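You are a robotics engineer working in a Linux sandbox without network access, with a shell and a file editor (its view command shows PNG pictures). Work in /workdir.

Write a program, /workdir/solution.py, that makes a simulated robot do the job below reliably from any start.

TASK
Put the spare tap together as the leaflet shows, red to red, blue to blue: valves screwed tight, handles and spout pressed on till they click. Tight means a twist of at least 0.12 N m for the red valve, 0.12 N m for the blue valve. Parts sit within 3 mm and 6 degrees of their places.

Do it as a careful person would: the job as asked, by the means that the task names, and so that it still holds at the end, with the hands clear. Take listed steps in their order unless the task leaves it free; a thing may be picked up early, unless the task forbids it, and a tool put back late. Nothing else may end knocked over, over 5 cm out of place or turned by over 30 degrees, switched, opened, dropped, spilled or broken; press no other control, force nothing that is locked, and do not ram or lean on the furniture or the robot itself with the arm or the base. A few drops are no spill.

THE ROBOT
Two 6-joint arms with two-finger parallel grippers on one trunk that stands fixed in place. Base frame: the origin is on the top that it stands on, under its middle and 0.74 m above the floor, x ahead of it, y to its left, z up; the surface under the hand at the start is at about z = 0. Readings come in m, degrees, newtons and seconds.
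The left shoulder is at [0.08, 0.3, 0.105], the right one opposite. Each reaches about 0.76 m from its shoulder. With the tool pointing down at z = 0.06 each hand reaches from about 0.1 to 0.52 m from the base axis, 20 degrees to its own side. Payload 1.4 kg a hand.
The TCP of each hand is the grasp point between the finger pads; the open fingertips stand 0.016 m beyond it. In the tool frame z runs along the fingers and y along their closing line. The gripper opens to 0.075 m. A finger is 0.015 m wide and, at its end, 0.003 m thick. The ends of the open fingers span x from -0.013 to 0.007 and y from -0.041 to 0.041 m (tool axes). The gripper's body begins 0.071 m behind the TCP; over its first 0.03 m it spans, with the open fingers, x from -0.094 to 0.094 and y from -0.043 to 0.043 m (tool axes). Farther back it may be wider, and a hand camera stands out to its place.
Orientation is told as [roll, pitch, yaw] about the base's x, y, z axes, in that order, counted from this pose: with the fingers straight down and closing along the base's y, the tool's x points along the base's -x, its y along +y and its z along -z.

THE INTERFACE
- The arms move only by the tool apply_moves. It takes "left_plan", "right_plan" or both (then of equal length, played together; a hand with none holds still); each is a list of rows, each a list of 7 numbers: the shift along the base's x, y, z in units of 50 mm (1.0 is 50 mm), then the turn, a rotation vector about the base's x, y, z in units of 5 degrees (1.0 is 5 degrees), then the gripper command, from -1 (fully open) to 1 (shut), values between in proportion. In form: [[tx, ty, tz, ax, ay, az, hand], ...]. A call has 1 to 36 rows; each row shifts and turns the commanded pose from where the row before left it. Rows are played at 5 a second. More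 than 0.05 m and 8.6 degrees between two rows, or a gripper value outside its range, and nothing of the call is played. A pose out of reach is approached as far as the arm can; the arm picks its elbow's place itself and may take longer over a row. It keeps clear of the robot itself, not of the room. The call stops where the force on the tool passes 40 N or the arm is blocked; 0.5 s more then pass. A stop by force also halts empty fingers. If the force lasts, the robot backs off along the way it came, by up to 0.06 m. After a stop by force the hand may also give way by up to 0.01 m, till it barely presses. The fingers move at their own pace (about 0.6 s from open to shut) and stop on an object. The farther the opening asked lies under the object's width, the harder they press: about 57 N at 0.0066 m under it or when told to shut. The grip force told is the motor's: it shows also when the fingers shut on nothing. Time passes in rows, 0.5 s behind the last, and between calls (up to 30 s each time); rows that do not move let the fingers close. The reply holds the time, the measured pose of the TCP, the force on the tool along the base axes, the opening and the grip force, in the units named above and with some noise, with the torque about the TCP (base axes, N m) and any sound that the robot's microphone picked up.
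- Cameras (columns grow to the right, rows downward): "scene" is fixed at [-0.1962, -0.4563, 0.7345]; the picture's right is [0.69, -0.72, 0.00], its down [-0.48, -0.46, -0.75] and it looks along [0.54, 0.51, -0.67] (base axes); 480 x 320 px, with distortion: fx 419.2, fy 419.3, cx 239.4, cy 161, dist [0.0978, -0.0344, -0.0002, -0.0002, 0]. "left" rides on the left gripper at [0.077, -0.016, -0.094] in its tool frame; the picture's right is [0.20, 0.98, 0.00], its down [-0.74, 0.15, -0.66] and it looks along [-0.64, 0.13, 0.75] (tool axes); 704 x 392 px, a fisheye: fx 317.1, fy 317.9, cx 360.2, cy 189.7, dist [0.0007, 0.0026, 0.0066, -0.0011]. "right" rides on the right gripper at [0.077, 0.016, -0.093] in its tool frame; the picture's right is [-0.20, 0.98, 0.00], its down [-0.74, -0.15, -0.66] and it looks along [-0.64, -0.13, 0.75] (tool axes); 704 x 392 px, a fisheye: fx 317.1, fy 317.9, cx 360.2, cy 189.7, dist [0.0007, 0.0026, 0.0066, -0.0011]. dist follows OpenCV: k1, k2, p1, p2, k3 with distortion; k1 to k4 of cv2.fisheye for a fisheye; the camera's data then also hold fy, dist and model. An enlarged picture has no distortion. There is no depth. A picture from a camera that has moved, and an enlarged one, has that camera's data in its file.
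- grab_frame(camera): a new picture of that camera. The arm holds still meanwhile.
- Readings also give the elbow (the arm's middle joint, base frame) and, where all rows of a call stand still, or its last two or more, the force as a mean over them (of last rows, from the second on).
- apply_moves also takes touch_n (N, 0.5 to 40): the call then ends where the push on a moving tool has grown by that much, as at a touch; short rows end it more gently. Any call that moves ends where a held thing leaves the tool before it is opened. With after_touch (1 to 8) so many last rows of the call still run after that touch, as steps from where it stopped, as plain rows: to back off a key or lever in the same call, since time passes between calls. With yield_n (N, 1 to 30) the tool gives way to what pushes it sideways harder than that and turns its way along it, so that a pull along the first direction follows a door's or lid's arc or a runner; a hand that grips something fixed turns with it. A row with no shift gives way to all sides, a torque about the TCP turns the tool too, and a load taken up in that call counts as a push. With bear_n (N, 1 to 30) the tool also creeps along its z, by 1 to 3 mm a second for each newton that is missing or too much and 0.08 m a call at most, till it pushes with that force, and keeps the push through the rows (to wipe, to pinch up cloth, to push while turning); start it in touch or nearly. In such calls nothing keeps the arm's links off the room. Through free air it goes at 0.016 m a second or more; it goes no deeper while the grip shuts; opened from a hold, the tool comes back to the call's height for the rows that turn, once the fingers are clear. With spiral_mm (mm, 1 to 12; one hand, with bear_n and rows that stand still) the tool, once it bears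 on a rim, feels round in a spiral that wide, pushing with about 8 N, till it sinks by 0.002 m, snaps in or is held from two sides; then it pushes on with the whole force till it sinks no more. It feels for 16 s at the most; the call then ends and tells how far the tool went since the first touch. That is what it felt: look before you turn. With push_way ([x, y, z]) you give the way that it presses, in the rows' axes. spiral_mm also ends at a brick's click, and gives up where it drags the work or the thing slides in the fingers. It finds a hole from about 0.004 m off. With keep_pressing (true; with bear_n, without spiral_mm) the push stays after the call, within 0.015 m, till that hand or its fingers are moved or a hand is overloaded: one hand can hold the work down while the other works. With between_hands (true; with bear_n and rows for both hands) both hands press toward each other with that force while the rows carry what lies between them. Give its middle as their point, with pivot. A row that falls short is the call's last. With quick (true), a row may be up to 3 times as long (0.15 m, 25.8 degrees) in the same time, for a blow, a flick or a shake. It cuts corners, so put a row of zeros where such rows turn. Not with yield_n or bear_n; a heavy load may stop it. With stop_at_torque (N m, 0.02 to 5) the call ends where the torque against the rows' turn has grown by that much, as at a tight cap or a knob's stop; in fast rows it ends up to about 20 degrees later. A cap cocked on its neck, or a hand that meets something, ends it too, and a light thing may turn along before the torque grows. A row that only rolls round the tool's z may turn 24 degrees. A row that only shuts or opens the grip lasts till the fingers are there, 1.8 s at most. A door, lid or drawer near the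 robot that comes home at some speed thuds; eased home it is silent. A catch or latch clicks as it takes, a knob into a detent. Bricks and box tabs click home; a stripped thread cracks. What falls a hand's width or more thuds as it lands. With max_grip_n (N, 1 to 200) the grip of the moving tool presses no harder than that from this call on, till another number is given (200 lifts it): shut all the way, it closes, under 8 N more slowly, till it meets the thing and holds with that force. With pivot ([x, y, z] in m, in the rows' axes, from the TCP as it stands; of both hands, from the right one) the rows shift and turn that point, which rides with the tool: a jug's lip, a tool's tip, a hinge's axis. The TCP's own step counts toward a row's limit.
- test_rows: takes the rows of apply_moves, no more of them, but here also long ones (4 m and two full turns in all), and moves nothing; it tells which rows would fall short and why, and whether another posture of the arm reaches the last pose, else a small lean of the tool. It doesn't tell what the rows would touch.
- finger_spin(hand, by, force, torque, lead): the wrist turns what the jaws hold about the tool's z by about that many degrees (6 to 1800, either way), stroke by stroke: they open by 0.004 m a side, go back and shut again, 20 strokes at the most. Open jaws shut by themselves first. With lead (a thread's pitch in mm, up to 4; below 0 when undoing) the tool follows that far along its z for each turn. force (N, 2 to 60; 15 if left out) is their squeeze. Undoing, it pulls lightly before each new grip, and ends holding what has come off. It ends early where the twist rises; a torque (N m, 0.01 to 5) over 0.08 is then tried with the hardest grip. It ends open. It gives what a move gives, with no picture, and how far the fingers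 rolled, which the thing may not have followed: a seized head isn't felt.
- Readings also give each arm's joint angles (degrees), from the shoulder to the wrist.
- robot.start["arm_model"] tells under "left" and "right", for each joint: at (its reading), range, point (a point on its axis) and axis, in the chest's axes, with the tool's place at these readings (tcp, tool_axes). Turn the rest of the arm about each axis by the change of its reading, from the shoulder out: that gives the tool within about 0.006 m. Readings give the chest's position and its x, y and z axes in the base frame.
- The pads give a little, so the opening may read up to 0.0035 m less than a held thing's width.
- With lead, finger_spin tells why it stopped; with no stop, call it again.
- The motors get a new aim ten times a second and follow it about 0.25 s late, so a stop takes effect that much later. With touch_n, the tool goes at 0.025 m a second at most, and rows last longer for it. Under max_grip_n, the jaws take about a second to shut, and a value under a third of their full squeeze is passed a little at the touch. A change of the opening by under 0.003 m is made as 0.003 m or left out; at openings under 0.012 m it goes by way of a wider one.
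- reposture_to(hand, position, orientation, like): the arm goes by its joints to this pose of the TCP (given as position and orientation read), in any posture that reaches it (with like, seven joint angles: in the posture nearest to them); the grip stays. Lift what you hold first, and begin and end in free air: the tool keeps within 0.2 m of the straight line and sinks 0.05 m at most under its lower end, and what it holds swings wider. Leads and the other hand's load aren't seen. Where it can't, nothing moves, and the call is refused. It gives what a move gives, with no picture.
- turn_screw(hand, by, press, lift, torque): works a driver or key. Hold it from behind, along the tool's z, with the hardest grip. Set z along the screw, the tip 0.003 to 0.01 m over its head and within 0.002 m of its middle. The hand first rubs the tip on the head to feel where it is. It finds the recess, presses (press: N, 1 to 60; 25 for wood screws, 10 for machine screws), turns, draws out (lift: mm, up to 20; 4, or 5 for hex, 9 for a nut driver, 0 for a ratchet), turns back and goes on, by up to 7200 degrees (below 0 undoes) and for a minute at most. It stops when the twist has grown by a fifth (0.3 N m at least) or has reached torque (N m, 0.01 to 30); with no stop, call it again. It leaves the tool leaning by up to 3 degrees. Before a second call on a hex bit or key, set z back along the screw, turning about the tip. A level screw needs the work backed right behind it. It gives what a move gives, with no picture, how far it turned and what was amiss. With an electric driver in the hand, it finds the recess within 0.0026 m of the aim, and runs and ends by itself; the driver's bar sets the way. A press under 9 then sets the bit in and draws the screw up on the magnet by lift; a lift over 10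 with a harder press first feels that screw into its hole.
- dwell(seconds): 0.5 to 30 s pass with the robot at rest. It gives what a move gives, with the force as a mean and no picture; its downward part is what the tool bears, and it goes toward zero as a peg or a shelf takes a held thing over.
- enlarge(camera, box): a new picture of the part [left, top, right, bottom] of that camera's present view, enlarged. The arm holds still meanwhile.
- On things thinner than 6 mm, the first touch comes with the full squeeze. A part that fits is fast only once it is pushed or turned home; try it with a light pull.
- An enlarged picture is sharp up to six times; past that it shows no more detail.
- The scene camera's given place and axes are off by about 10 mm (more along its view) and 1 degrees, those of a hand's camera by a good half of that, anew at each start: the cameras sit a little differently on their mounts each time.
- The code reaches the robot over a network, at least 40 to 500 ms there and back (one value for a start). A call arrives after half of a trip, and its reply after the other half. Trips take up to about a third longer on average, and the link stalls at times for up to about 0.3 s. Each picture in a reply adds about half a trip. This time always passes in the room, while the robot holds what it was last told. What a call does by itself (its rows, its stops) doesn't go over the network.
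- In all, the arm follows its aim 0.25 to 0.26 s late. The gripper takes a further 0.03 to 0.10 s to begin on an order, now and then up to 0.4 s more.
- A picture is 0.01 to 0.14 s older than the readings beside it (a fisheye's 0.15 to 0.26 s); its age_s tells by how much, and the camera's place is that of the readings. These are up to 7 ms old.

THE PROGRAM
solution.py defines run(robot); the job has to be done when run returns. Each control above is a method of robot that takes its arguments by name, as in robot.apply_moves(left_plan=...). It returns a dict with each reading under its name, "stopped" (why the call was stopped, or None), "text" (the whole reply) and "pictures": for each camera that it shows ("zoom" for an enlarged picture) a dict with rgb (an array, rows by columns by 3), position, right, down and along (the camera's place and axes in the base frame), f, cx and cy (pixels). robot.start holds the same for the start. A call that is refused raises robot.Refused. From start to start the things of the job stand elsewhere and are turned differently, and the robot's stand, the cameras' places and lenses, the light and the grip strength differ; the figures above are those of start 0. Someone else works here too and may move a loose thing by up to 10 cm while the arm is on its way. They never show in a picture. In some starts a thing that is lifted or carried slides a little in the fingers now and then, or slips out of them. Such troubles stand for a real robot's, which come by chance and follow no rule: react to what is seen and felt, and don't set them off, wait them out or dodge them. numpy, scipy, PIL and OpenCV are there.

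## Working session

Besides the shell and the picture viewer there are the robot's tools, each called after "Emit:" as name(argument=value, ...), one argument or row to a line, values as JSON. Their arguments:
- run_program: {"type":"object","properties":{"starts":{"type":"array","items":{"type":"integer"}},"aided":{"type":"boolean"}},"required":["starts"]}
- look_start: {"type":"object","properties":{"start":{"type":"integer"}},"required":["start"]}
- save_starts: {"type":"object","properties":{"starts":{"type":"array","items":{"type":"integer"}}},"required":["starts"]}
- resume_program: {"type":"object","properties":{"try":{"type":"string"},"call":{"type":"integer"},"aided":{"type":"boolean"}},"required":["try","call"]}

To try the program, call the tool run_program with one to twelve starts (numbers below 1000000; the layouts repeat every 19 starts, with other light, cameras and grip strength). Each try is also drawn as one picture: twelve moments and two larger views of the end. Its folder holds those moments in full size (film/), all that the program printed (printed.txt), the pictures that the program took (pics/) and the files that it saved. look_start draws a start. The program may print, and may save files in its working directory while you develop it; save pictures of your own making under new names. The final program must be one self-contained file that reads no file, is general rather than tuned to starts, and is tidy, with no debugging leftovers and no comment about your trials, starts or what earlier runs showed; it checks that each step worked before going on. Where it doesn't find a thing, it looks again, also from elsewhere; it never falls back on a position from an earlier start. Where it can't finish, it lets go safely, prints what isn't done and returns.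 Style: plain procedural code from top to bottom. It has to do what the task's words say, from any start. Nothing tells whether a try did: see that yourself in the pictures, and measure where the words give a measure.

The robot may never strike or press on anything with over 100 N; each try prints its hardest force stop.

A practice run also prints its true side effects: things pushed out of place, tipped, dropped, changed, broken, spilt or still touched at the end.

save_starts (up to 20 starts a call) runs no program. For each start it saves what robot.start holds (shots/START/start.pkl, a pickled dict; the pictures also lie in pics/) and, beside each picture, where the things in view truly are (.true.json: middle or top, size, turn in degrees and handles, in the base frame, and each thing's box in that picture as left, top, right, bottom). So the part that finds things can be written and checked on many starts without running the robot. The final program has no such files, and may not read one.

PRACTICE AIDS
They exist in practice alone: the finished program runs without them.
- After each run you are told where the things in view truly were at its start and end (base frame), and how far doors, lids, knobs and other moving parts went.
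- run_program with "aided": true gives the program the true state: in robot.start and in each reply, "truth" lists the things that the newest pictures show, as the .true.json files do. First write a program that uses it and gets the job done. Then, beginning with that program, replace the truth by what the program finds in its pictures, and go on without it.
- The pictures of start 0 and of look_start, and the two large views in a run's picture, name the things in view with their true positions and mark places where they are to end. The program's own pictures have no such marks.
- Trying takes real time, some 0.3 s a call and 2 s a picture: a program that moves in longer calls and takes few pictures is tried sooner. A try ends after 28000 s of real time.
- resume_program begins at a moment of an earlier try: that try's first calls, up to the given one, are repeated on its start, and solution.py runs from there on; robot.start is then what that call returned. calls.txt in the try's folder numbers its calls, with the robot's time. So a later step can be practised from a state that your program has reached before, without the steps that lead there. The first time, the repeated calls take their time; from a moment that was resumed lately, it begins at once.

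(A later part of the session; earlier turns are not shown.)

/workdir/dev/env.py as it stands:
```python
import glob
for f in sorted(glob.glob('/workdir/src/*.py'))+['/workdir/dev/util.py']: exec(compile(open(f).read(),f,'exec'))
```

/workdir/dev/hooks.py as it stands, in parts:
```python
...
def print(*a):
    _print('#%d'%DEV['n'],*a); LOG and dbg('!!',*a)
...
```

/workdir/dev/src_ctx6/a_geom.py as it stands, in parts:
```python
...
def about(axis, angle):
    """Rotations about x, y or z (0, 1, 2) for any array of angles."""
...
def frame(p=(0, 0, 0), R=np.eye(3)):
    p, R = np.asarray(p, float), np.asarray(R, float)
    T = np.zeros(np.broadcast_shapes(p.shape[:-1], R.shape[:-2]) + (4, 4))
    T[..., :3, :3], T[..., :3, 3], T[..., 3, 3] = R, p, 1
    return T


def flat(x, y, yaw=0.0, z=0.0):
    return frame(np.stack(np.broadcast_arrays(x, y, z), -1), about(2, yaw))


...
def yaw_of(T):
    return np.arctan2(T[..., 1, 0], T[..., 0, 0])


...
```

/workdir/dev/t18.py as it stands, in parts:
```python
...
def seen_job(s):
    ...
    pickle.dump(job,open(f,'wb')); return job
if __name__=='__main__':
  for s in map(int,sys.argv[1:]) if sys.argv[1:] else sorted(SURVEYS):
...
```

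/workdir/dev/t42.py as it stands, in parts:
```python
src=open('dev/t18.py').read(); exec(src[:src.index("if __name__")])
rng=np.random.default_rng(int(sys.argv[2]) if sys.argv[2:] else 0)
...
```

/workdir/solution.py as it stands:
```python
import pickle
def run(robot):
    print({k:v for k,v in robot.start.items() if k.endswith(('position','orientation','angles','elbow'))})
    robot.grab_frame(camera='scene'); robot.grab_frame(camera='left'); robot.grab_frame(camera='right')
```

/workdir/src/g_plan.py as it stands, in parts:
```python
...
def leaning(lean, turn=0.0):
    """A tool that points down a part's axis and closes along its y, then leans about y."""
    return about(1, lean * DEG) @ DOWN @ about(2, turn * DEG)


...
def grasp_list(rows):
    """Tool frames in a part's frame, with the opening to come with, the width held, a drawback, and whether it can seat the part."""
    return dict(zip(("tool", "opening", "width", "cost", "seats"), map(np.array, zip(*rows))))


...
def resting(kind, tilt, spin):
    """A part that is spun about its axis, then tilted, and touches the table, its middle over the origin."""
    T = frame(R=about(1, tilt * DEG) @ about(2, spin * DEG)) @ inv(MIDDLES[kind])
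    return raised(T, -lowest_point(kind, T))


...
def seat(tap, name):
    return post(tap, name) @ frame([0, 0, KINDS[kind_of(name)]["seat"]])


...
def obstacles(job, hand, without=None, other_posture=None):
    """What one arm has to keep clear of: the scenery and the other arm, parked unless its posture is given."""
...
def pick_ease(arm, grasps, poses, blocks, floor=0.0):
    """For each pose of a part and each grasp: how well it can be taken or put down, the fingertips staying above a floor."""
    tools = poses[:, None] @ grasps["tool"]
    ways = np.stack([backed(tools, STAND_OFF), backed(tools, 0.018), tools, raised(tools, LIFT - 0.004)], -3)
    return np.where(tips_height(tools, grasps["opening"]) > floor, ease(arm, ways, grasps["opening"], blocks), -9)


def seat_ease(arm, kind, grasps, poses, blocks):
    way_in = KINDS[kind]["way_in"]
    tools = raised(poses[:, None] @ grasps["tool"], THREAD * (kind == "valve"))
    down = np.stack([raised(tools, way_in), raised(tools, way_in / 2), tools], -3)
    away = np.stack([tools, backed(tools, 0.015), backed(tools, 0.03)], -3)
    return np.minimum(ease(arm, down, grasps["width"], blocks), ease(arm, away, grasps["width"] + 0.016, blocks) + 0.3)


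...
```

```bash
cd /workdir && cat > dev/t39.py <<'E'
src=open('dev/t18.py').read(); exec(src[:src.index("if __name__")])
rows=[(frame([0,0,z*MM],about(2,side*90*DEG)@leaning(lean))@frame([0,0,-.0105]),.04,.018,0,True) for side in(-1,1) for lean in(45,50,55,60,-55,-60) for z in (78,)]
G=grasp_list(rows)
for s in (0,1,2,4,5,6,7,9,11,13,16,18):
    job=seen_job(s)
    for n in ORDER[:6]: job['parts'][n]=seat(job['tap'],n)
    S=seat(job['tap'],'spout')[None]
    print(s,(job['tap'][:2,3]*1e3).round(),round(yaw_of(job['tap'])/DEG),*[h[0]+str(seat_ease(a,'spout',G,S,obstacles(job,h,'spout'))[0].round(1)) for h,a in job['arms'].items()])
for side in (90,-90):
  P=flat(np.arange(.15,.45,.05)[:,None,None],np.arange(0,.45,.05)[:,None],np.arange(0,360,30)*DEG).reshape(-1,4,4)@resting('spout',90,side)
  print(side,pick_ease(job['arms']['left'],G,P,[]).max(0))
E
python3 dev/t39.py
```

```text
0 [286.  80.] 1 l[ 1.8  1.6  1.  -9.  -9.  -9.  -9.  -9.  -9.  -9.   2.   2. ] r[-9. -9. -9. -9.  2.  2. -9. -9. -9. -9. -9. -9.]
1 [233.  33.] 1 l[-9. -9. -9. -9. -9. -9. -9. -9. -9. -9.  2.  2.] r[-9. -9. -9. -9.  2.  2. -9. -9. -9. -9. -9. -9.]
2 [296. 283.] 1 l[-9. -9. -9. -9. -9. -9. -9. -9. -9. -9. -9. -9.] r[-9. -9. -9. -9. -9.  2. -9. -9. -9. -9. -9. -9.]
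4 [284. 126.] -1 l[ 2.   1.8  1.2 -9.  -9.  -9.  -9.  -9.  -9.  -9.   2.   2. ] r[-9. -9. -9. -9.  2.  2. -9. -9. -9. -9. -9. -9.]
5 [291.  28.] 0 l[-9. -9. -9. -9. -9. -9. -9. -9. -9. -9.  2.  2.] r[-9. -9. -9. -9.  2.  2. -9. -9. -9. -9. -9. -9.]
6 [234. 134.] 2 l[ 2.   1.8  1.2 -9.  -9.  -9.  -9.  -9.  -9.  -9.   2.   2. ] r[-9. -9. -9. -9.  2.  2. -9. -9. -9. -9. -9. -9.]
7 [280. -15.] 1 l[-9. -9. -9. -9. -9. -9. -9. -9. -9. -9.  2.  2.] r[-9. -9. -9. -9.  2.  2. -9. -9. -9. -9. -9. -9.]
9 [227. 185.] 2 l[-9.  -9.  -9.  -9.  -9.  -9.  -9.  -9.  -9.  -9.  -8.7 -9. ] r[-9. -9. -9. -9.  2.  2. -9. -9. -9. -9. -9. -9.]
11 [283.  86.] 1 l[ 1.6  1.5  0.9 -9.  -9.  -9.  -9.  -9.  -9.  -9.   2.   2. ] r[-9. -9. -9. -9.  2.  2. -9. -9. -9. -9. -9. -9.]
13 [ 285. -131.] -4 l[-9. -9. -9. -9. -9. -9. -9. -9. -9. -9.  2.  2.] r[-9.  -9.  -9.  -9.   2.   2.   2.   1.8  1.2 -9.  -9.  -9. ]
16 [289. 132.] 1 l[ 2.   1.8  1.2 -9.  -9.  -9.  -9.  -9.  -9.  -9.   2.   2. ] r[-9. -9. -9. -9.  2.  2. -9. -9. -9. -9. -9. -9.]
18 [289. -14.] 1 l[-9. -9. -9. -9. -9. -9. -9. -9. -9. -9.  2.  2.] r[-9. -9. -9. -9.  2.  2. -9. -9. -9. -9. -9. -9.]
90 [-9.   -9.   -9.   -9.    2.    2.    1.85  2.    2.    2.   -9.   -9.  ]
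-90 [ 1.85  2.    2.    2.   -9.   -9.   -9.   -9.   -9.   -9.    2.    2.  ]
```

```bash
cd /workdir && wc -l src/*.py && cat dev/build.sh && cat dev/exp6.py && cat dev/exp10.py && cat dev/hooks.py
```

```text
   147 src/a_geom.py
   113 src/b_models.py
    28 src/b_parts.py
   203 src/c_vision.py
   217 src/d_arm.py
   134 src/e_calib.py
   184 src/f_find.py
   377 src/g_plan.py
   211 src/h_act.py
   677 src/i_steps.py
  2291 total
#!/bin/bash
# build.sh exp.py [state.pkl]
cd /workdir; cat src/*.py $1 dev/hooks.py > solution.py
if [ -n "$2" ]; then python3 -c "
import base64,zlib,sys
print('BLOB=',repr(base64.b64encode(zlib.compress(open('$2','rb').read())).decode()))" >> solution.py; fi
python3 -c "import solution"


def run(robot):
    if 'BLOB' in globals():
        job,x=restore(robot,BLOB)
    else:
        job=new_job(robot); survey(job); job['done']=[]
        dbg({k:(T[:3,3]*1e3).round() for k,T in job['parts'].items()})
    for name in ORDER:
        if name not in job['done']:
            mark(job,name.replace(' ','_'))
            if not fit_part(job,name): print('NOT DONE',name); break
            job['done'].append(name)
    for h in HANDS: make_way(job,h)
    print('DONE',job['done'])


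def slim(cam): return {k:cam[k] for k in('rgb','f','c','fisheye','dist','hand','q','slack','gap','T','tool','cast') if k in cam}
def toss(job,name,tilt,rng,on_board=False):
    kind=kind_of(name); locate(job,name); plans=[]
    for z in (.05,.07,.1,.14):
        spots=free_spots(job,'red shroud'); spots=spots[rng.choice(len(spots),40)]
        if on_board: spots=job['tap']@flat(rng.choice([-.035,.035],40),rng.uniform(-.05,.05,40),rng.uniform(0,6.3,40),.03)
        spots=raised(spots,z+.04*(kind=='spout'))@frame(R=about(0 if kind=='spout' else 1,tilt*DEG)@about(2,-45*DEG*(kind=='handle')))@inv(MIDDLES[kind])
        for hand,arm in job['arms'].items():
            blocks=obstacles(job,hand,name)
            plans.append(best_transfer(arm,KINDS[kind]['grasps'],job['parts'][name]@KINDS[kind]['pick_turns'],spots,blocks,lambda g:ease(arm,(spots[:,None]@g['tool'])[...,None,:,:],g['opening'],blocks)))
        plan=max(plans,key=lambda p:p['score'])
        if plan['score']>-.5: break
    dbg('toss',name,tilt,z,plan['score'])
    if plan['score']<-3: return
    arm=grip(job,name,plan)
    if name=='spout': draw_out(job,arm)
    lift(job,arm,LIFT)
    travel(job,arm,motor_posture(arm,plan['end']@plan['tool']))
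    arm['load']=None; job['parts'][name]=flat(*(plan['end']@MIDDLES[kind])[:2,3]) if name!='spout' else plan['end']; set_opening(job,arm,OPEN)
    glide(job,arm,raised(backed(tool_of(arm),.03),.03))
def run(robot):
    job=new_job(robot); survey(job); rng=np.random.default_rng(int(abs(job['tap'][1,3])*1e5))
    tilts=[(95,150),(150,60),(60,150),(150,95)][rng.integers(4)]+[(65,150),(150,80),(110,55)][rng.integers(3)]
    for k,(name,tilt) in enumerate(zip(['red shroud','blue shroud','red handle','blue handle','red valve','spout'],tilts+(20,rng.choice([-60,60])))):
        try: toss(job,name,tilt,rng,on_board=k==4 or (k<4 and rng.random()<.25))
        except Trouble as e:
            print(name,e)
            for arm in job['arms'].values():
                if arm['load']: arm['load']=None; set_opening(job,arm,OPEN)
    cams=[]; truth={}
    for hand,posture in product(HANDS,SURVEY):
        arm=make_way(job,hand); arm['opening']=OPEN; travel(job,arm,mirrored(hand,posture)); cams.append(slim(look(job,arm)))
        for t in DEV['truth']: truth[t['name'],tuple(np.round(t['centre'],2))]=t
    near=[]
    for t in truth.values():
        if t['name'] in('valve shroud','red cross handle','blue cross handle','red valve','swan spout'):
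            first=()
            for _ in range(2):
                try:
                    cam=hover(job,np.array(t['centre']),.28 if 'spout' in t['name'] else .2,first); first=[cam['T'][:3,3]]
                    zoom=look_closer(job,cam,[box((0,0,0),[70 if 'spout' in t['name'] else 22]*3)],frame(t['centre']))
                    near.append((t,slim(cam),slim(zoom)))
                except Trouble as e: print(e)
    pickle.dump(({k:v for k,v in job.items() if k!='robot'},cams,near,list(truth.values())),open('odd.pkl','wb'))
# ---- development hooks
import pickle,time,os
np.set_printoptions(precision=2,suppress=True,linewidth=200)
SC=np.array([1e3]*3+[1/DEG]*3); DEV={'n':0,'k':0,'cams':[],'t':0,'states':{}}
_call=call
def call(job,control,**a):
    DEV['job']=job
    r=_call(job,control,**a); DEV['n']+=1; DEV['t']=r.get('time',DEV['t']); DEV['last']=r
    if r.get('truth'): DEV['truth']=r['truth']
    if control not in('grab_frame','enlarge'):
        txt=' '.join(l for l in r['text'].split('\n') if 'stops so far' not in l and not l.startswith(('left_','right_','chest','time','left joints allow','right joints allow'))).replace('; the commanded pose is now the measured one','')
        if txt.strip() or 'bear_n' in a:
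            h=a.get('hand') or ('left' if 'left_plan' in a else 'right')
            dbg('   #%d %s %s F %s gap %s | %s'%(DEV['n'],h,{k:v for k,v in a.items() if not k.endswith('_plan') and k!='push_way'},r.get(h+'_wrist_force'),r.get(h+'_finger_gap'),txt[:400]))
    return r
LOG=open('log.txt','w') if __name__!='solution' else None
_print=print
def dbg(*a):
    _print(*a,file=LOG,flush=True) if LOG else _print(*a)
def print(*a):
    _print('#%d'%DEV['n'],*a); LOG and dbg('!!',*a)
np.set_printoptions(legacy='1.25')
def model_name(m):
    return next((n for n in('TAP','VALVE','SHROUD','HANDLE','SPOUT','HOLDER') if globals()[n] is m),'other').lower()
def show(cam,model,T,quality,T0,axes):
    im=cam['rgb'][:,:,::-1].copy(); n=model_name(model)
    im=np.clip(im*(110/max(np.median(im),40))**.6,0,255).astype(np.uint8)
    X,D=edges_in(cam,model,T,4)
    for u in project(cam,apply(T,X)): cv2.circle(im,(int(round(u[0])),int(round(u[1]))),0,(0,255,0),-1)
    DEV['k']+=1; cv2.imwrite('d%03d_%03d_%s.jpg'%(DEV['k'],DEV['n'],n),im,[cv2.IMWRITE_JPEG_QUALITY,93])
    dbg('   d%03d fit %s q=%.2f n=%d moved'%(DEV['k'],n,quality if np.ndim(quality)==0 else -1,len(X)),(untwist(inv(axes)@T@inv(T0)@axes)*SC).round(1))
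    DEV['cams'].append(dict(name=n,k=DEV['k'],T=T,T0=T0,axes=axes,q=quality,cam={k:cam[k] for k in('rgb','f','c','fisheye','dist','hand','q','slack','gap','T','tool','cast','screen') if k in cam}))
def mark(job,tag,**extra):
    """saves the state so that resume_program can go on from here"""
    dbg('== mark',tag,'call',DEV['n'],'t',DEV['t'])
    pickle.dump(({k:v for k,v in job.items() if k!='robot'},extra,DEV['n']),open('state_%s.pkl'%tag,'wb'))
def restore(robot,blob):
    import base64,zlib
    job,extra,n=pickle.loads(zlib.decompress(base64.b64decode(blob))); job['robot']=robot; DEV['n']=n; note_readings(job,robot.start); DEV['job']=job
    return job,extra
def dev_save():
    job=DEV['job']; pickle.dump(({k:v for k,v in job.items() if k!='robot'},DEV['cams'][-150:]),open('dev.pkl','wb'))
_run=run
def run(robot):
    try: _run(robot)
    finally: dev_save()
```

```bash
cd /workdir && cat src/g_plan.py
```

```text
# ---------------------------------------------------------------- the parts, and how to hold them

FINGER_OUTLINE = np.array([(7, 0, -25), (7, 0, 0), (6, 0, 16), (-6, 0, 17), (-14, 0, 0), (-34, 0, -25)]) * MM


def leaning(lean, turn=0.0):
    """A tool that points down a part's axis and closes along its y, then leans about y."""
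    return about(1, lean * DEG) @ DOWN @ about(2, turn * DEG)


def finger_rim(R):
    t = np.linspace(0, 1, 20)[:, None]
    return np.vstack([a + t * (b - a) for a, b in zip(FINGER_OUTLINE[:-1], FINGER_OUTLINE[1:])]) @ R.T


def grasp_list(rows):
    """Tool frames in a part's frame, with the opening to come with, the width held, a drawback, and whether it can seat the part."""
    return dict(zip(("tool", "opening", "width", "cost", "seats"), map(np.array, zip(*rows))))


def some(grasps, which):
    return {key: column[which] for key, column in grasps.items()}


def joined(*lists):
    return {key: np.concatenate([grasps[key] for grasps in lists]) for key in lists[0]}


def tips_height(tool, opening):
    x, y, z, place = np.moveaxis(tool[..., 2, :], -1, 0)
    return place + 0.0167 * z - 0.006 * np.abs(x) - (opening / 2 + 0.002) * np.abs(y)


def valve_grasps():
    """On the hexagon, or else, to get a valve out of a corner, on its thread or stem, with one finger brushing it, or end to end."""
    rows, lying = [], on_its_side(0, 0, 0)
    holds = ((0.0203, 1, 0.022, 0.0), (0.0152, -1, 0.019, 0.2), (0.0385, 1, 0.007, 0.4), (0.049, 1, 0.007, 0.6))
    for (edge, way, width, drawback), lean, turn, roll, spare in product(
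            holds, (-45, -50, -55, -60, -65, -70, -80, -90, -100, -110, -120, -130), (0, 180), (0, -12, 12, -24, 24), (2, 4, 7, 11)):
        R, opening = leaning(lean, turn), width + 2 * spare * MM
        rim = finger_rim(R)
        for depth in np.arange(0.0095, 0.003, -0.001):
            x = depth - rim[:, 0].max()
            tool = flat(0, 0, roll * DEG) @ frame([x, 0, edge - way * (way * rim[np.abs(rim[:, 0] + x) < 0.012, 2]).min()], R)
            if tips_height(lying @ tool, opening) > 0.0015:
                cost = drawback + abs(roll) / 50 + 2 / spare - 0.18 + (0.0095 - depth) * 60
                rows.append((tool, opening, width, cost, drawback == 0 and lean > -85 and abs(roll) < 20))
                if spare == 4 and lean % 10 == 0:
                    rows += [(tool @ frame([0, side * (0.0035 + width / 10), 0]), opening, width, cost + 0.9, False) for side in (-1, 1)]
                break
    for lean, turn, shift in product((0, -12, 12, -24, 24), (0, 180), (0, -0.003, 0.003)):
        tool = flat(0, shift, 90 * DEG) @ upright_grasp(lean, 1.5, 9) @ flat(0, 0, turn * DEG)
        rows.append((inv(lying) @ tool, 0.074, 0.062, 0.5 + abs(shift) * 80, False))
    return grasp_list(rows)


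def upright_grasp(lean, lowest, middle):
    """From above, the fingertips down to one height and the pads centred on the axis at another."""
    R = leaning(lean)
    rim = finger_rim(R)
    z = lowest * MM - rim[:, 2].min()
    level = rim[np.abs(rim[:, 2] + z - middle * MM) < 0.001, 0]
    return frame([-(level.min() + level.max()) / 2, 0, z], R)


def upright_grasps(turn, lowest, middle, width, openings):
    return grasp_list((flat(0, 0, turn * DEG) @ upright_grasp(lean, lowest, middle), opening, width,
                       (lean / 35) ** 2 + 0.3 * k, True)
                      for lean in (0, -10, 10, -20, 20, -30, 30, -35, 35, -40, 40) for k, opening in enumerate(openings))


def overturned_grasps(turn, lowest, middle, width, openings):
    """On a shroud or handle that lies upside down."""
    return grasp_list((frame([0, 0, 0.027], about(2, turn * DEG) @ about(1, np.pi)) @ upright_grasp(lean, lowest, middle), opening, width,
                       0.3 * k, False) for lean in (0, -20, 20, -30, 30, -35, 35, -40, 40, -45, 45) for k, opening in enumerate(openings))


def shroud_grasps():
    on_side = grasp_list((frame([0, 0, 0.011], leaning(side * lean)) @ frame([0.002, 0, -0.004]), opening, 0.038, 0.3 * k, False)
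                         for lean in range(50, 131, 5) for side in (-1, 1) for k, opening in enumerate((0.066, 0.052)))
    return joined(upright_grasps(0, 4, 9, 0.038, (0.066, 0.052)), on_side, overturned_grasps(0, 8, 17, 0.038, (0.066, 0.052)))


def handle_grasps():
    on_knobs = grasp_list((flat(0, 0, 45 * DEG) @ frame([side * 0.016, 0, 0.0174], leaning(side * lean)) @ frame([0.002, 0, -0.005]),
                           0.064, 0.045, 0.4, False) for lean in range(30, 111, 10) for side in (-1, 1))
    return joined(upright_grasps(45, 11, 19, 0.026, (0.056, 0.044)), on_knobs, overturned_grasps(45, 14.5, 21, 0.024, (0.05, 0.04)))


def spout_grasps():
    """On the rising tube, so that a push goes straight down the spigot, with the camera beside the bow, where it sees the collar;
    or with the fingertips alone, for a spout that lies on the table."""
    standing = grasp_list((frame([0, 0, z * MM], about(2, side * turn * DEG) @ leaning(lean)) @ frame([0.004, 0, -0.003]),
                           0.046, 0.018, ((lean - 15) / 30) ** 2 + abs(z - 55) / 100, True)
                          for z, lean, turn, side in product((35, 50, 65, 80), (0, 10, 20, 25, 30, 40), range(70, 151, 10), (-1, 1)))
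    lying = grasp_list((frame([0, 0, z * MM], about(2, side * turn * DEG) @ leaning(way * lean)) @ frame([0, 0, -0.0105 - abs(turn - 90) * 1e-4]),
                        0.04, 0.018, 1 + abs(turn - 90) / 100, lean < 70 and way > 0)
                       for z, lean, turn, side, way in product((35, 55, 70, 78), (45, 50, 55, 60, 75, 90, 105, 120), (60, 75, 90, 105, 120),
                                                               (-1, 1), (-1, 1)))
    grasps = joined(standing, lying)
    balls = np.vstack([hand_balls(hand, 0.046) for hand in HANDS])
    X = apply(np.stack([backed(grasps["tool"], d) for d in (0, 0.02, 0.04)], 1), balls[:, :3])
    room = room_to(part_blocks("spout", np.eye(4)), X, balls[:, 3]).min(1)
    return some({**grasps, "cost": grasps["cost"] + np.maximum(1 - room / 0.008, 0)}, room > 0.003)


def turns(step):
    return flat(0, 0, np.arange(0, 360, step) * DEG)


def balls_of(points):
    return np.array(points, float) * MM


def part_blocks(kind, T):
    if kind == "valve":
        return [drum(T, 9.5, 0, 16), drum(T, 13.5, 16, 19), drum(T, 11.5, 19, 37), drum(T, 3.5, 37, 62)]
    if kind == "shroud":
        return [drum(T, 19.5, 0, 27)]
    if kind == "handle":
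        return [drum(T, 11.8, 0, 27)] + [rod(*apply(T, np.array([(x, y, 19), (-x, -y, 19)]) * MM), 0.005) for x, y in ((24, 0), (0, 24))]
    line = apply(T, SPOUT_LINE)
    return [rod(a, b, 0.01) for a, b in zip(line[:-1], line[1:])]


SPOUT_LINE = np.array([(0, 0, 0)] + [(50 - 50 * np.cos(a), 0, 83 + 50 * np.sin(a))
                                     for a in np.linspace(0, np.pi, 7)] + [(100, 0, 74)]) * MM
THREAD, PITCH = 0.006, 0.002
KINDS = {
    "valve": {
        "model": VALVE, "rolls": (0, 20, 40), "grasps": valve_grasps(), "seat": 0.06, "way_in": 0.03, "mouths": (0.016,),
        "pick_turns": turns(360), "seat_turns": turns(10), "radius": 0.03, "rests": ((96, 0), (0, 0)),
        "balls": balls_of([(0, 0, 8, 9), (0, 0, 18, 13), (0, 0, 28, 11), (0, 0, 45, 4), (0, 0, 58, 4)])},
    "shroud": {
        "model": SHROUD, "rolls": (0,), "grasps": shroud_grasps(), "seat": 0.076, "way_in": 0.052, "mouths": (0.046, 0.021),
        "pick_turns": turns(15), "seat_turns": turns(15), "radius": 0.024, "rests": ((0, 0), (95, 0), (180, 0)),
        "releases": ((0, 0, 0), (20, 0, 0.2), (35, 0, 0.5), (95, 0, 1.6), (180, 0, 3)),
        "balls": balls_of([(x, y, z, 8) for x, y in ((12, 0), (-12, 0), (0, 12), (0, -12)) for z in (7, 20)])},
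    "handle": {
        "model": HANDLE, "rolls": (0,), "grasps": handle_grasps(), "seat": 0.1065, "way_in": 0.026, "mouths": (0.0155,),
        "pick_turns": turns(90), "seat_turns": turns(90), "radius": 0.03, "rests": ((0, 0), (55, 45), (168, 45), (180, 0)),
        "releases": ((0, -45, 0), (18, -45, 0.15), (55, -45, 0.8), (72, -45, 1.0), (84, -45, 1.5), (180, -45, 3)),
        "balls": balls_of([(0, 0, 10, 11)] + [(x, y, 19, 6) for x, y in ((23, 0), (-23, 0), (0, 23), (0, -23))])},
    "spout": {
        "model": SPOUT, "rolls": (0,), "grasps": spout_grasps(), "seat": 0.082, "way_in": 0.032, "mouths": (0.023,),
        "pick_turns": turns(360), "seat_turns": turns(360), "radius": 0.08, "rests": ((90, 90), (90, -90)),
        "balls": np.vstack([np.c_[np.linspace(a, b, 3 + 3 * (a[2] == 0)), [0.011] * (3 + 3 * (a[2] == 0))] for a, b in zip(SPOUT_LINE[:-1], SPOUT_LINE[1:])]
                           + [balls_of([(0, 0, -14, 7)])])},
}


def kind_of(name):
    return name.split()[-1]


def stands(T):
    return T[2, 2] > 0.95


def middle_of(name, T):
    return (T @ MIDDLES[kind_of(name)])[:3, 3]


def lowest_point(kind, T):
    return min(apply(T, outline(KINDS[kind]["model"], apply(inv(T), eye), 0.002)[0])[:, 2].min() for eye in 9 * np.eye(3)[:2])


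def resting(kind, tilt, spin):
    """A part that is spun about its axis, then tilted, and touches the table, its middle over the origin."""
    T = frame(R=about(1, tilt * DEG) @ about(2, spin * DEG)) @ inv(MIDDLES[kind])
    return raised(T, -lowest_point(kind, T))


def post(tap, name):
    """The foot of the post on which a part belongs, turned as the part has to be."""
    return tap @ {"red": flat(0, 0.078), "blue": flat(0, -0.078), "spout": flat(0, 0, np.pi)}[name.split()[0]]


def seat(tap, name):
    return post(tap, name) @ frame([0, 0, KINDS[kind_of(name)]["seat"]])


# The tap's board is fixed in the room: the wall is this far behind it; the sill and the pane are this far to its right, and this high.
BACK_WALL = 0.405
WINDOW = ((0.665, 0.145), (0.785, 2.0))


def scenery(job, without=None):
    """Everything on the table, but for one part."""
    tap = job["tap"]
    blocks = fixtures(job) + [drum(tap, 16, 0, 82), rod(*apply(tap, [(0, -0.07, 0.045), (0, 0.07, 0.045)]), 0.01)]
    blocks += [drum(post(tap, colour), radius, 0, top) for colour in COLOURS for radius, top in ((20, 76), (27, 30))]
    blocks += [drum(np.eye(4), 50, 0, 70), drum(np.eye(4), 25, 0, 900), block(flat(tap[0, 3] + BACK_WALL + 0.5, 0), (0.5, 2, 2))]
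    blocks += [block(flat(0, tap[1, 3] - distance - 0.5), (2, 0.5, height)) for distance, height in WINDOW]
    blocks += [block(job["things"]["leaflet"] @ frame([0.075, 0, 0.132], about(1, 30 * DEG)) @ frame([0.05, 0, 0]), (0.052, 0.212, 0.155))]
    for name, T in job["parts"].items():
        if name != without:
            blocks += part_blocks(kind_of(name), T) + [block(T @ frame([0.05, 0, 0.095]), (0.04, 0, 0.025), 0.0, 0.008)] * (name == "spout")
    return blocks


def other_hand(hand):
    return HANDS[hand == "left"]


def mirrored(hand, degrees):
    """A posture that is given for the right arm."""
    return np.array(degrees) * DEG * ([1] * 6 if hand == "right" else [-1, 1, 1, 1, -1, -1])


PARKED = (-58, -38, 103, 82, 24, 111)


def obstacles(job, hand, without=None, other_posture=None):
    """What one arm has to keep clear of: the scenery and the other arm, parked unless its posture is given."""
    other = other_hand(hand)
    shoulder, elbow, wrist, tool = chain(other, mirrored(other, PARKED) if other_posture is None else other_posture)
    return scenery(job, without) + [
        drum(frame(arm_base(other)), 50, 0, 70), rod(shoulder, elbow, 0.055), rod(elbow, wrist, 0.055),
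        rod(wrist, tool[:3, 3], 0.07), rod(*apply(tool, [(-0.07, 0, -0.09), (0.085, 0, -0.1)]), 0.055)]


def ease(arm, tools, gaps, blocks):
    """How well a hand gets through each sequence of tool frames: up to 2, and -9 where it doesn't."""
    q = motor_posture(arm, tools)
    room = joint_room(q).min(-1)
    ok = (room > 1 * DEG) & (np.abs(np.diff(q, axis=-2)).max((-1, -2), initial=0) < 40 * DEG)
    score, gaps = np.full(room.shape, -9.0), np.broadcast_to(gaps, room.shape)
    for gap in np.unique(gaps[ok]):
        these = ok & (gaps == gap)
        clear = np.concatenate([clearance(arm, chunk, hand_balls(arm["hand"], gap), blocks, True).min(-1)
                                for chunk in np.array_split(q[these], these.sum() // 200 + 1)])
        roomy = 1.5 * np.sqrt(np.clip(clear / 0.01, 0, 1)) + 0.5 * np.minimum(room[these] / (8 * DEG), 1)
        score[these] = np.where(clear > -0.004, roomy + 700 * np.minimum(clear, 0), -9)
    return score


STAND_OFF, LIFT = 0.04, 0.03


def pick_ease(arm, grasps, poses, blocks, floor=0.0):
    """For each pose of a part and each grasp: how well it can be taken or put down, the fingertips staying above a floor."""
    tools = poses[:, None] @ grasps["tool"]
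    ways = np.stack([backed(tools, STAND_OFF), backed(tools, 0.018), tools, raised(tools, LIFT - 0.004)], -3)
    return np.where(tips_height(tools, grasps["opening"]) > floor, ease(arm, ways, grasps["opening"], blocks), -9)


def seat_ease(arm, kind, grasps, poses, blocks):
    way_in = KINDS[kind]["way_in"]
    tools = raised(poses[:, None] @ grasps["tool"], THREAD * (kind == "valve"))
    down = np.stack([raised(tools, way_in), raised(tools, way_in / 2), tools], -3)
    away = np.stack([tools, backed(tools, 0.015), backed(tools, 0.03)], -3)
    return np.minimum(ease(arm, down, grasps["width"], blocks), ease(arm, away, grasps["width"] + 0.016, blocks) + 0.3)


def best_transfer(arm, kind, grasps, pose, ends, blocks, end_ease):
    """The best grasp, with the poses of the part at which it begins and ends; grasps like those that failed count less."""
    starts = pose @ (turns(30) if kind == "valve" and stands(pose) else KINDS[kind]["pick_turns"])
    pick = pick_ease(arm, grasps, starts, blocks, lowest_point(kind, pose) - 0.004 * (kind == "valve"))
    for failed in arm["failed"]:
        change = inv(failed) @ starts[:, None] @ grasps["tool"]
        pick -= 0.6 * (norm(change[..., :3, 3], axis=-1) < 0.012) * (np.trace(change[..., :3, :3], axis1=-2, axis2=-1) > 2.85)
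    shortlist = np.argsort(grasps["cost"] - pick.max(0))[:250]
    shortlist = shortlist[pick.max(0)[shortlist] > -9]
    if not len(shortlist) or not len(ends):
        return {"score": -9}
    pick, grasps = pick[:, None, shortlist], some(grasps, shortlist)
    put = end_ease(grasps)
    score = 0.6 * np.minimum(pick, put) + 0.2 * (pick + put) - grasps["cost"]
    i, j, g = np.unravel_index(score.argmax(), score.shape)
    return {**some(grasps, g), "score": score.max(), "hand": arm["hand"], "start": starts[i], "end": ends[j]}


def plan_seating(job, name, seats):
    """The best hand and grasp to bring a part from where it is to one of these poses on the tap."""
    kind, plans = kind_of(name), []
    for arm in job["arms"].values():
        blocks = obstacles(job, arm["hand"], name)
        plans.append(best_transfer(arm, kind, seating_grasps(kind), job["parts"][name], seats, blocks,
                                   lambda grasps: seat_ease(arm, kind, grasps, seats, blocks)))
    return {**max(plans, key=lambda plan: plan["score"]), "to_seat": True}


def seating_grasps(kind):
    grasps = some(KINDS[kind]["grasps"], KINDS[kind]["grasps"]["seats"])
    return {**grasps, "cost": grasps["cost"] + (kind == "valve") * np.abs(grasps["tool"][:, 2, 2] + 0.55)}


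def releases(kind, pose, spots):
    """Poses at which to let a part go, and their drawbacks: one that has toppled is turned up as far as the hand can lean, just over a spot."""
    if "releases" not in KINDS[kind] or stands(pose):
        return spots, np.zeros(len(spots))
    ways = [(raised(resting(kind, side * tilt, spin), height), cost + 20 * height)
            for (tilt, spin, cost), side, height in product(KINDS[kind]["releases"], (-1, 1), (0, 0.012, 0.025))]
    return np.concatenate([spots @ T for T, _ in ways]), np.repeat([cost for _, cost in ways], len(spots))


def plan_relay(job, name, seats):
    """The best hand and grasp to bring a part to a free spot from which it can be seated."""
    kind, spots, plans, onward = kind_of(name), free_spots(job, name), [], []
    blocks = {hand: obstacles(job, hand, name) for hand in HANDS}
    for hand, arm in job["arms"].items():
        grasps = seating_grasps(kind)
        grasps = some(grasps, np.argsort(grasps["cost"] + 9 * (tips_height(spots[0] @ grasps["tool"], grasps["opening"]) < 0))[:400 // len(seats)])
        onward.append((np.minimum(pick_ease(arm, grasps, spots, blocks[hand]), seat_ease(arm, kind, grasps, seats, blocks[hand]).max(0))
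                       - grasps["cost"]).max(1))
    onward = np.max(onward, 0)
    spots = spots[onward > max(onward.max(initial=0) - 0.4, -3)]
    spots, costs = releases(kind, job["parts"][name], spots[::len(spots) // 40 + 1])
    for hand, arm in job["arms"].items():
        plans.append(best_transfer(arm, kind, KINDS[kind]["grasps"], job["parts"][name], spots, blocks[hand],
                                   lambda grasps: pick_ease(arm, grasps, spots, blocks[hand]) - costs[:, None]))
    plan = max(plans, key=lambda plan: plan["score"])
    return {**plan, "score": plan["score"] - 0.5, "to_seat": False}


def plan_transfer(job, name):
    """Chooses hand and grasp to bring a part to its seat or, where none does that well, to a better spot first."""
    seats = seat(job["tap"], name) @ KINDS[kind_of(name)]["seat_turns"]
    plan = plan_seating(job, name, seats)
    if plan["score"] < 0.8:
        plan = max(plan, plan_relay(job, name, seats), key=lambda plan: plan["score"])
    if plan["score"] < -6:
        raise Trouble(f"no hand can get at the {name}")
    return plan


def free_spots(job, name):
    """Poses in which a part can be put down on open table; for a spout that stands, turned otherwise in its hole."""
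    kind, T = kind_of(name), job["parts"][name]
    if name == "spout" and stands(T):
        spots = T @ flat(0, 0, np.outer((-1, 1), np.arange(0, 101, 10)) * DEG)
        free = room_to(scenery(job, name), apply(spots, SPOUT_LINE[3:]), 0.014) > 0.008
        free[:, 0] = True
        return spots[np.minimum.accumulate(free, 1)]
    x, y = (v.ravel() for v in np.meshgrid(np.arange(0.12, 0.45, 0.04), np.arange(-0.48, 0.49, 0.04)))
    blocks = scenery(job, name) + [drum(frame(arm_base(hand)), 70, 0, 100) for hand in HANDS]
    room = room_to(blocks, np.c_[x, y, 0 * x + 0.015][:, None], 0.0)
    free = (room >= min(max(0.055, KINDS[kind]["radius"] + 0.015), np.sort(room)[-8])) & (np.abs(y - job["tap"][1, 3]) < 0.45)
    rest = {"valve": on_its_side(0, 0, 0), "spout": resting("spout", 90, 90 * np.sign(T[2, 1]))}.get(kind, np.eye(4))
    return flat(x[free, None], y[free, None], np.arange(0, 360, 30) * DEG).reshape(-1, 4, 4) @ rest


SPARE_TURN = 30 * DEG


def plan_strokes(job, name):
    """Chooses a hand, its grasp on a valve in its post at the start of a stroke, the stroke's angle and a way to come by."""
    yaws, plans = np.arange(360, 0, -10) * DEG, []
    place = seat(job["tap"], name)
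    for arm, lean in product(job["arms"].values(), (0, -15, 15, -30, 30)):
        blocks = obstacles(job, arm["hand"], name)
        grasps = flat(0, 0, yaws) @ upright_grasp(lean, 21.5, 28)
        turning = ease(arm, np.stack([place @ grasps, raised(place, THREAD) @ grasps], 1), 0.04, blocks)
        for way in np.array([(0, 0, -50), (-35, 0, -10), (35, 0, -10)]) * MM:
            tools = np.stack([raised(place, THREAD) @ grasps @ frame(way * t) for t in (1, 0.5)], 1)
            coming = ease(arm, tools, 0.05, blocks)
            for span in (120, 60):
                worst = np.min([np.roll(turning, -k) for k in range(span // 10 + 4)] + [coming], 0)
                score = worst + span / 200 - abs(lean) / 60 - 0.03 * np.abs(motor_posture(arm, place @ grasps)[:, 5] + span * DEG / 2)
                k = score.argmax()
                plans.append({"score": score[k], "hand": arm["hand"], "tool": grasps[k], "span": span * DEG, "way": way})
    plan = max(plans, key=lambda plan: plan["score"])
    if plan["score"] < -3:
        raise Trouble(f"no hand has room to turn the {name}")
    return plan


def as_held(arm):
    return grasp_list([(inv(arm["held"]), arm["gap"] + 0.016, arm["gap"], 0.0, True)])


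def handiest(arm, poses, score):
    """Of the poses of a held part with a good score, one that is near the arm's present posture."""
    if not len(poses) or score.max() < -3:
        raise Trouble(f"the {arm['load']} can't be put there as it is held")
    return poses[np.argmax(score - 0.1 * np.abs(motor_posture(arm, poses @ inv(arm["held"])) - arm["q"]).max(1))]
```

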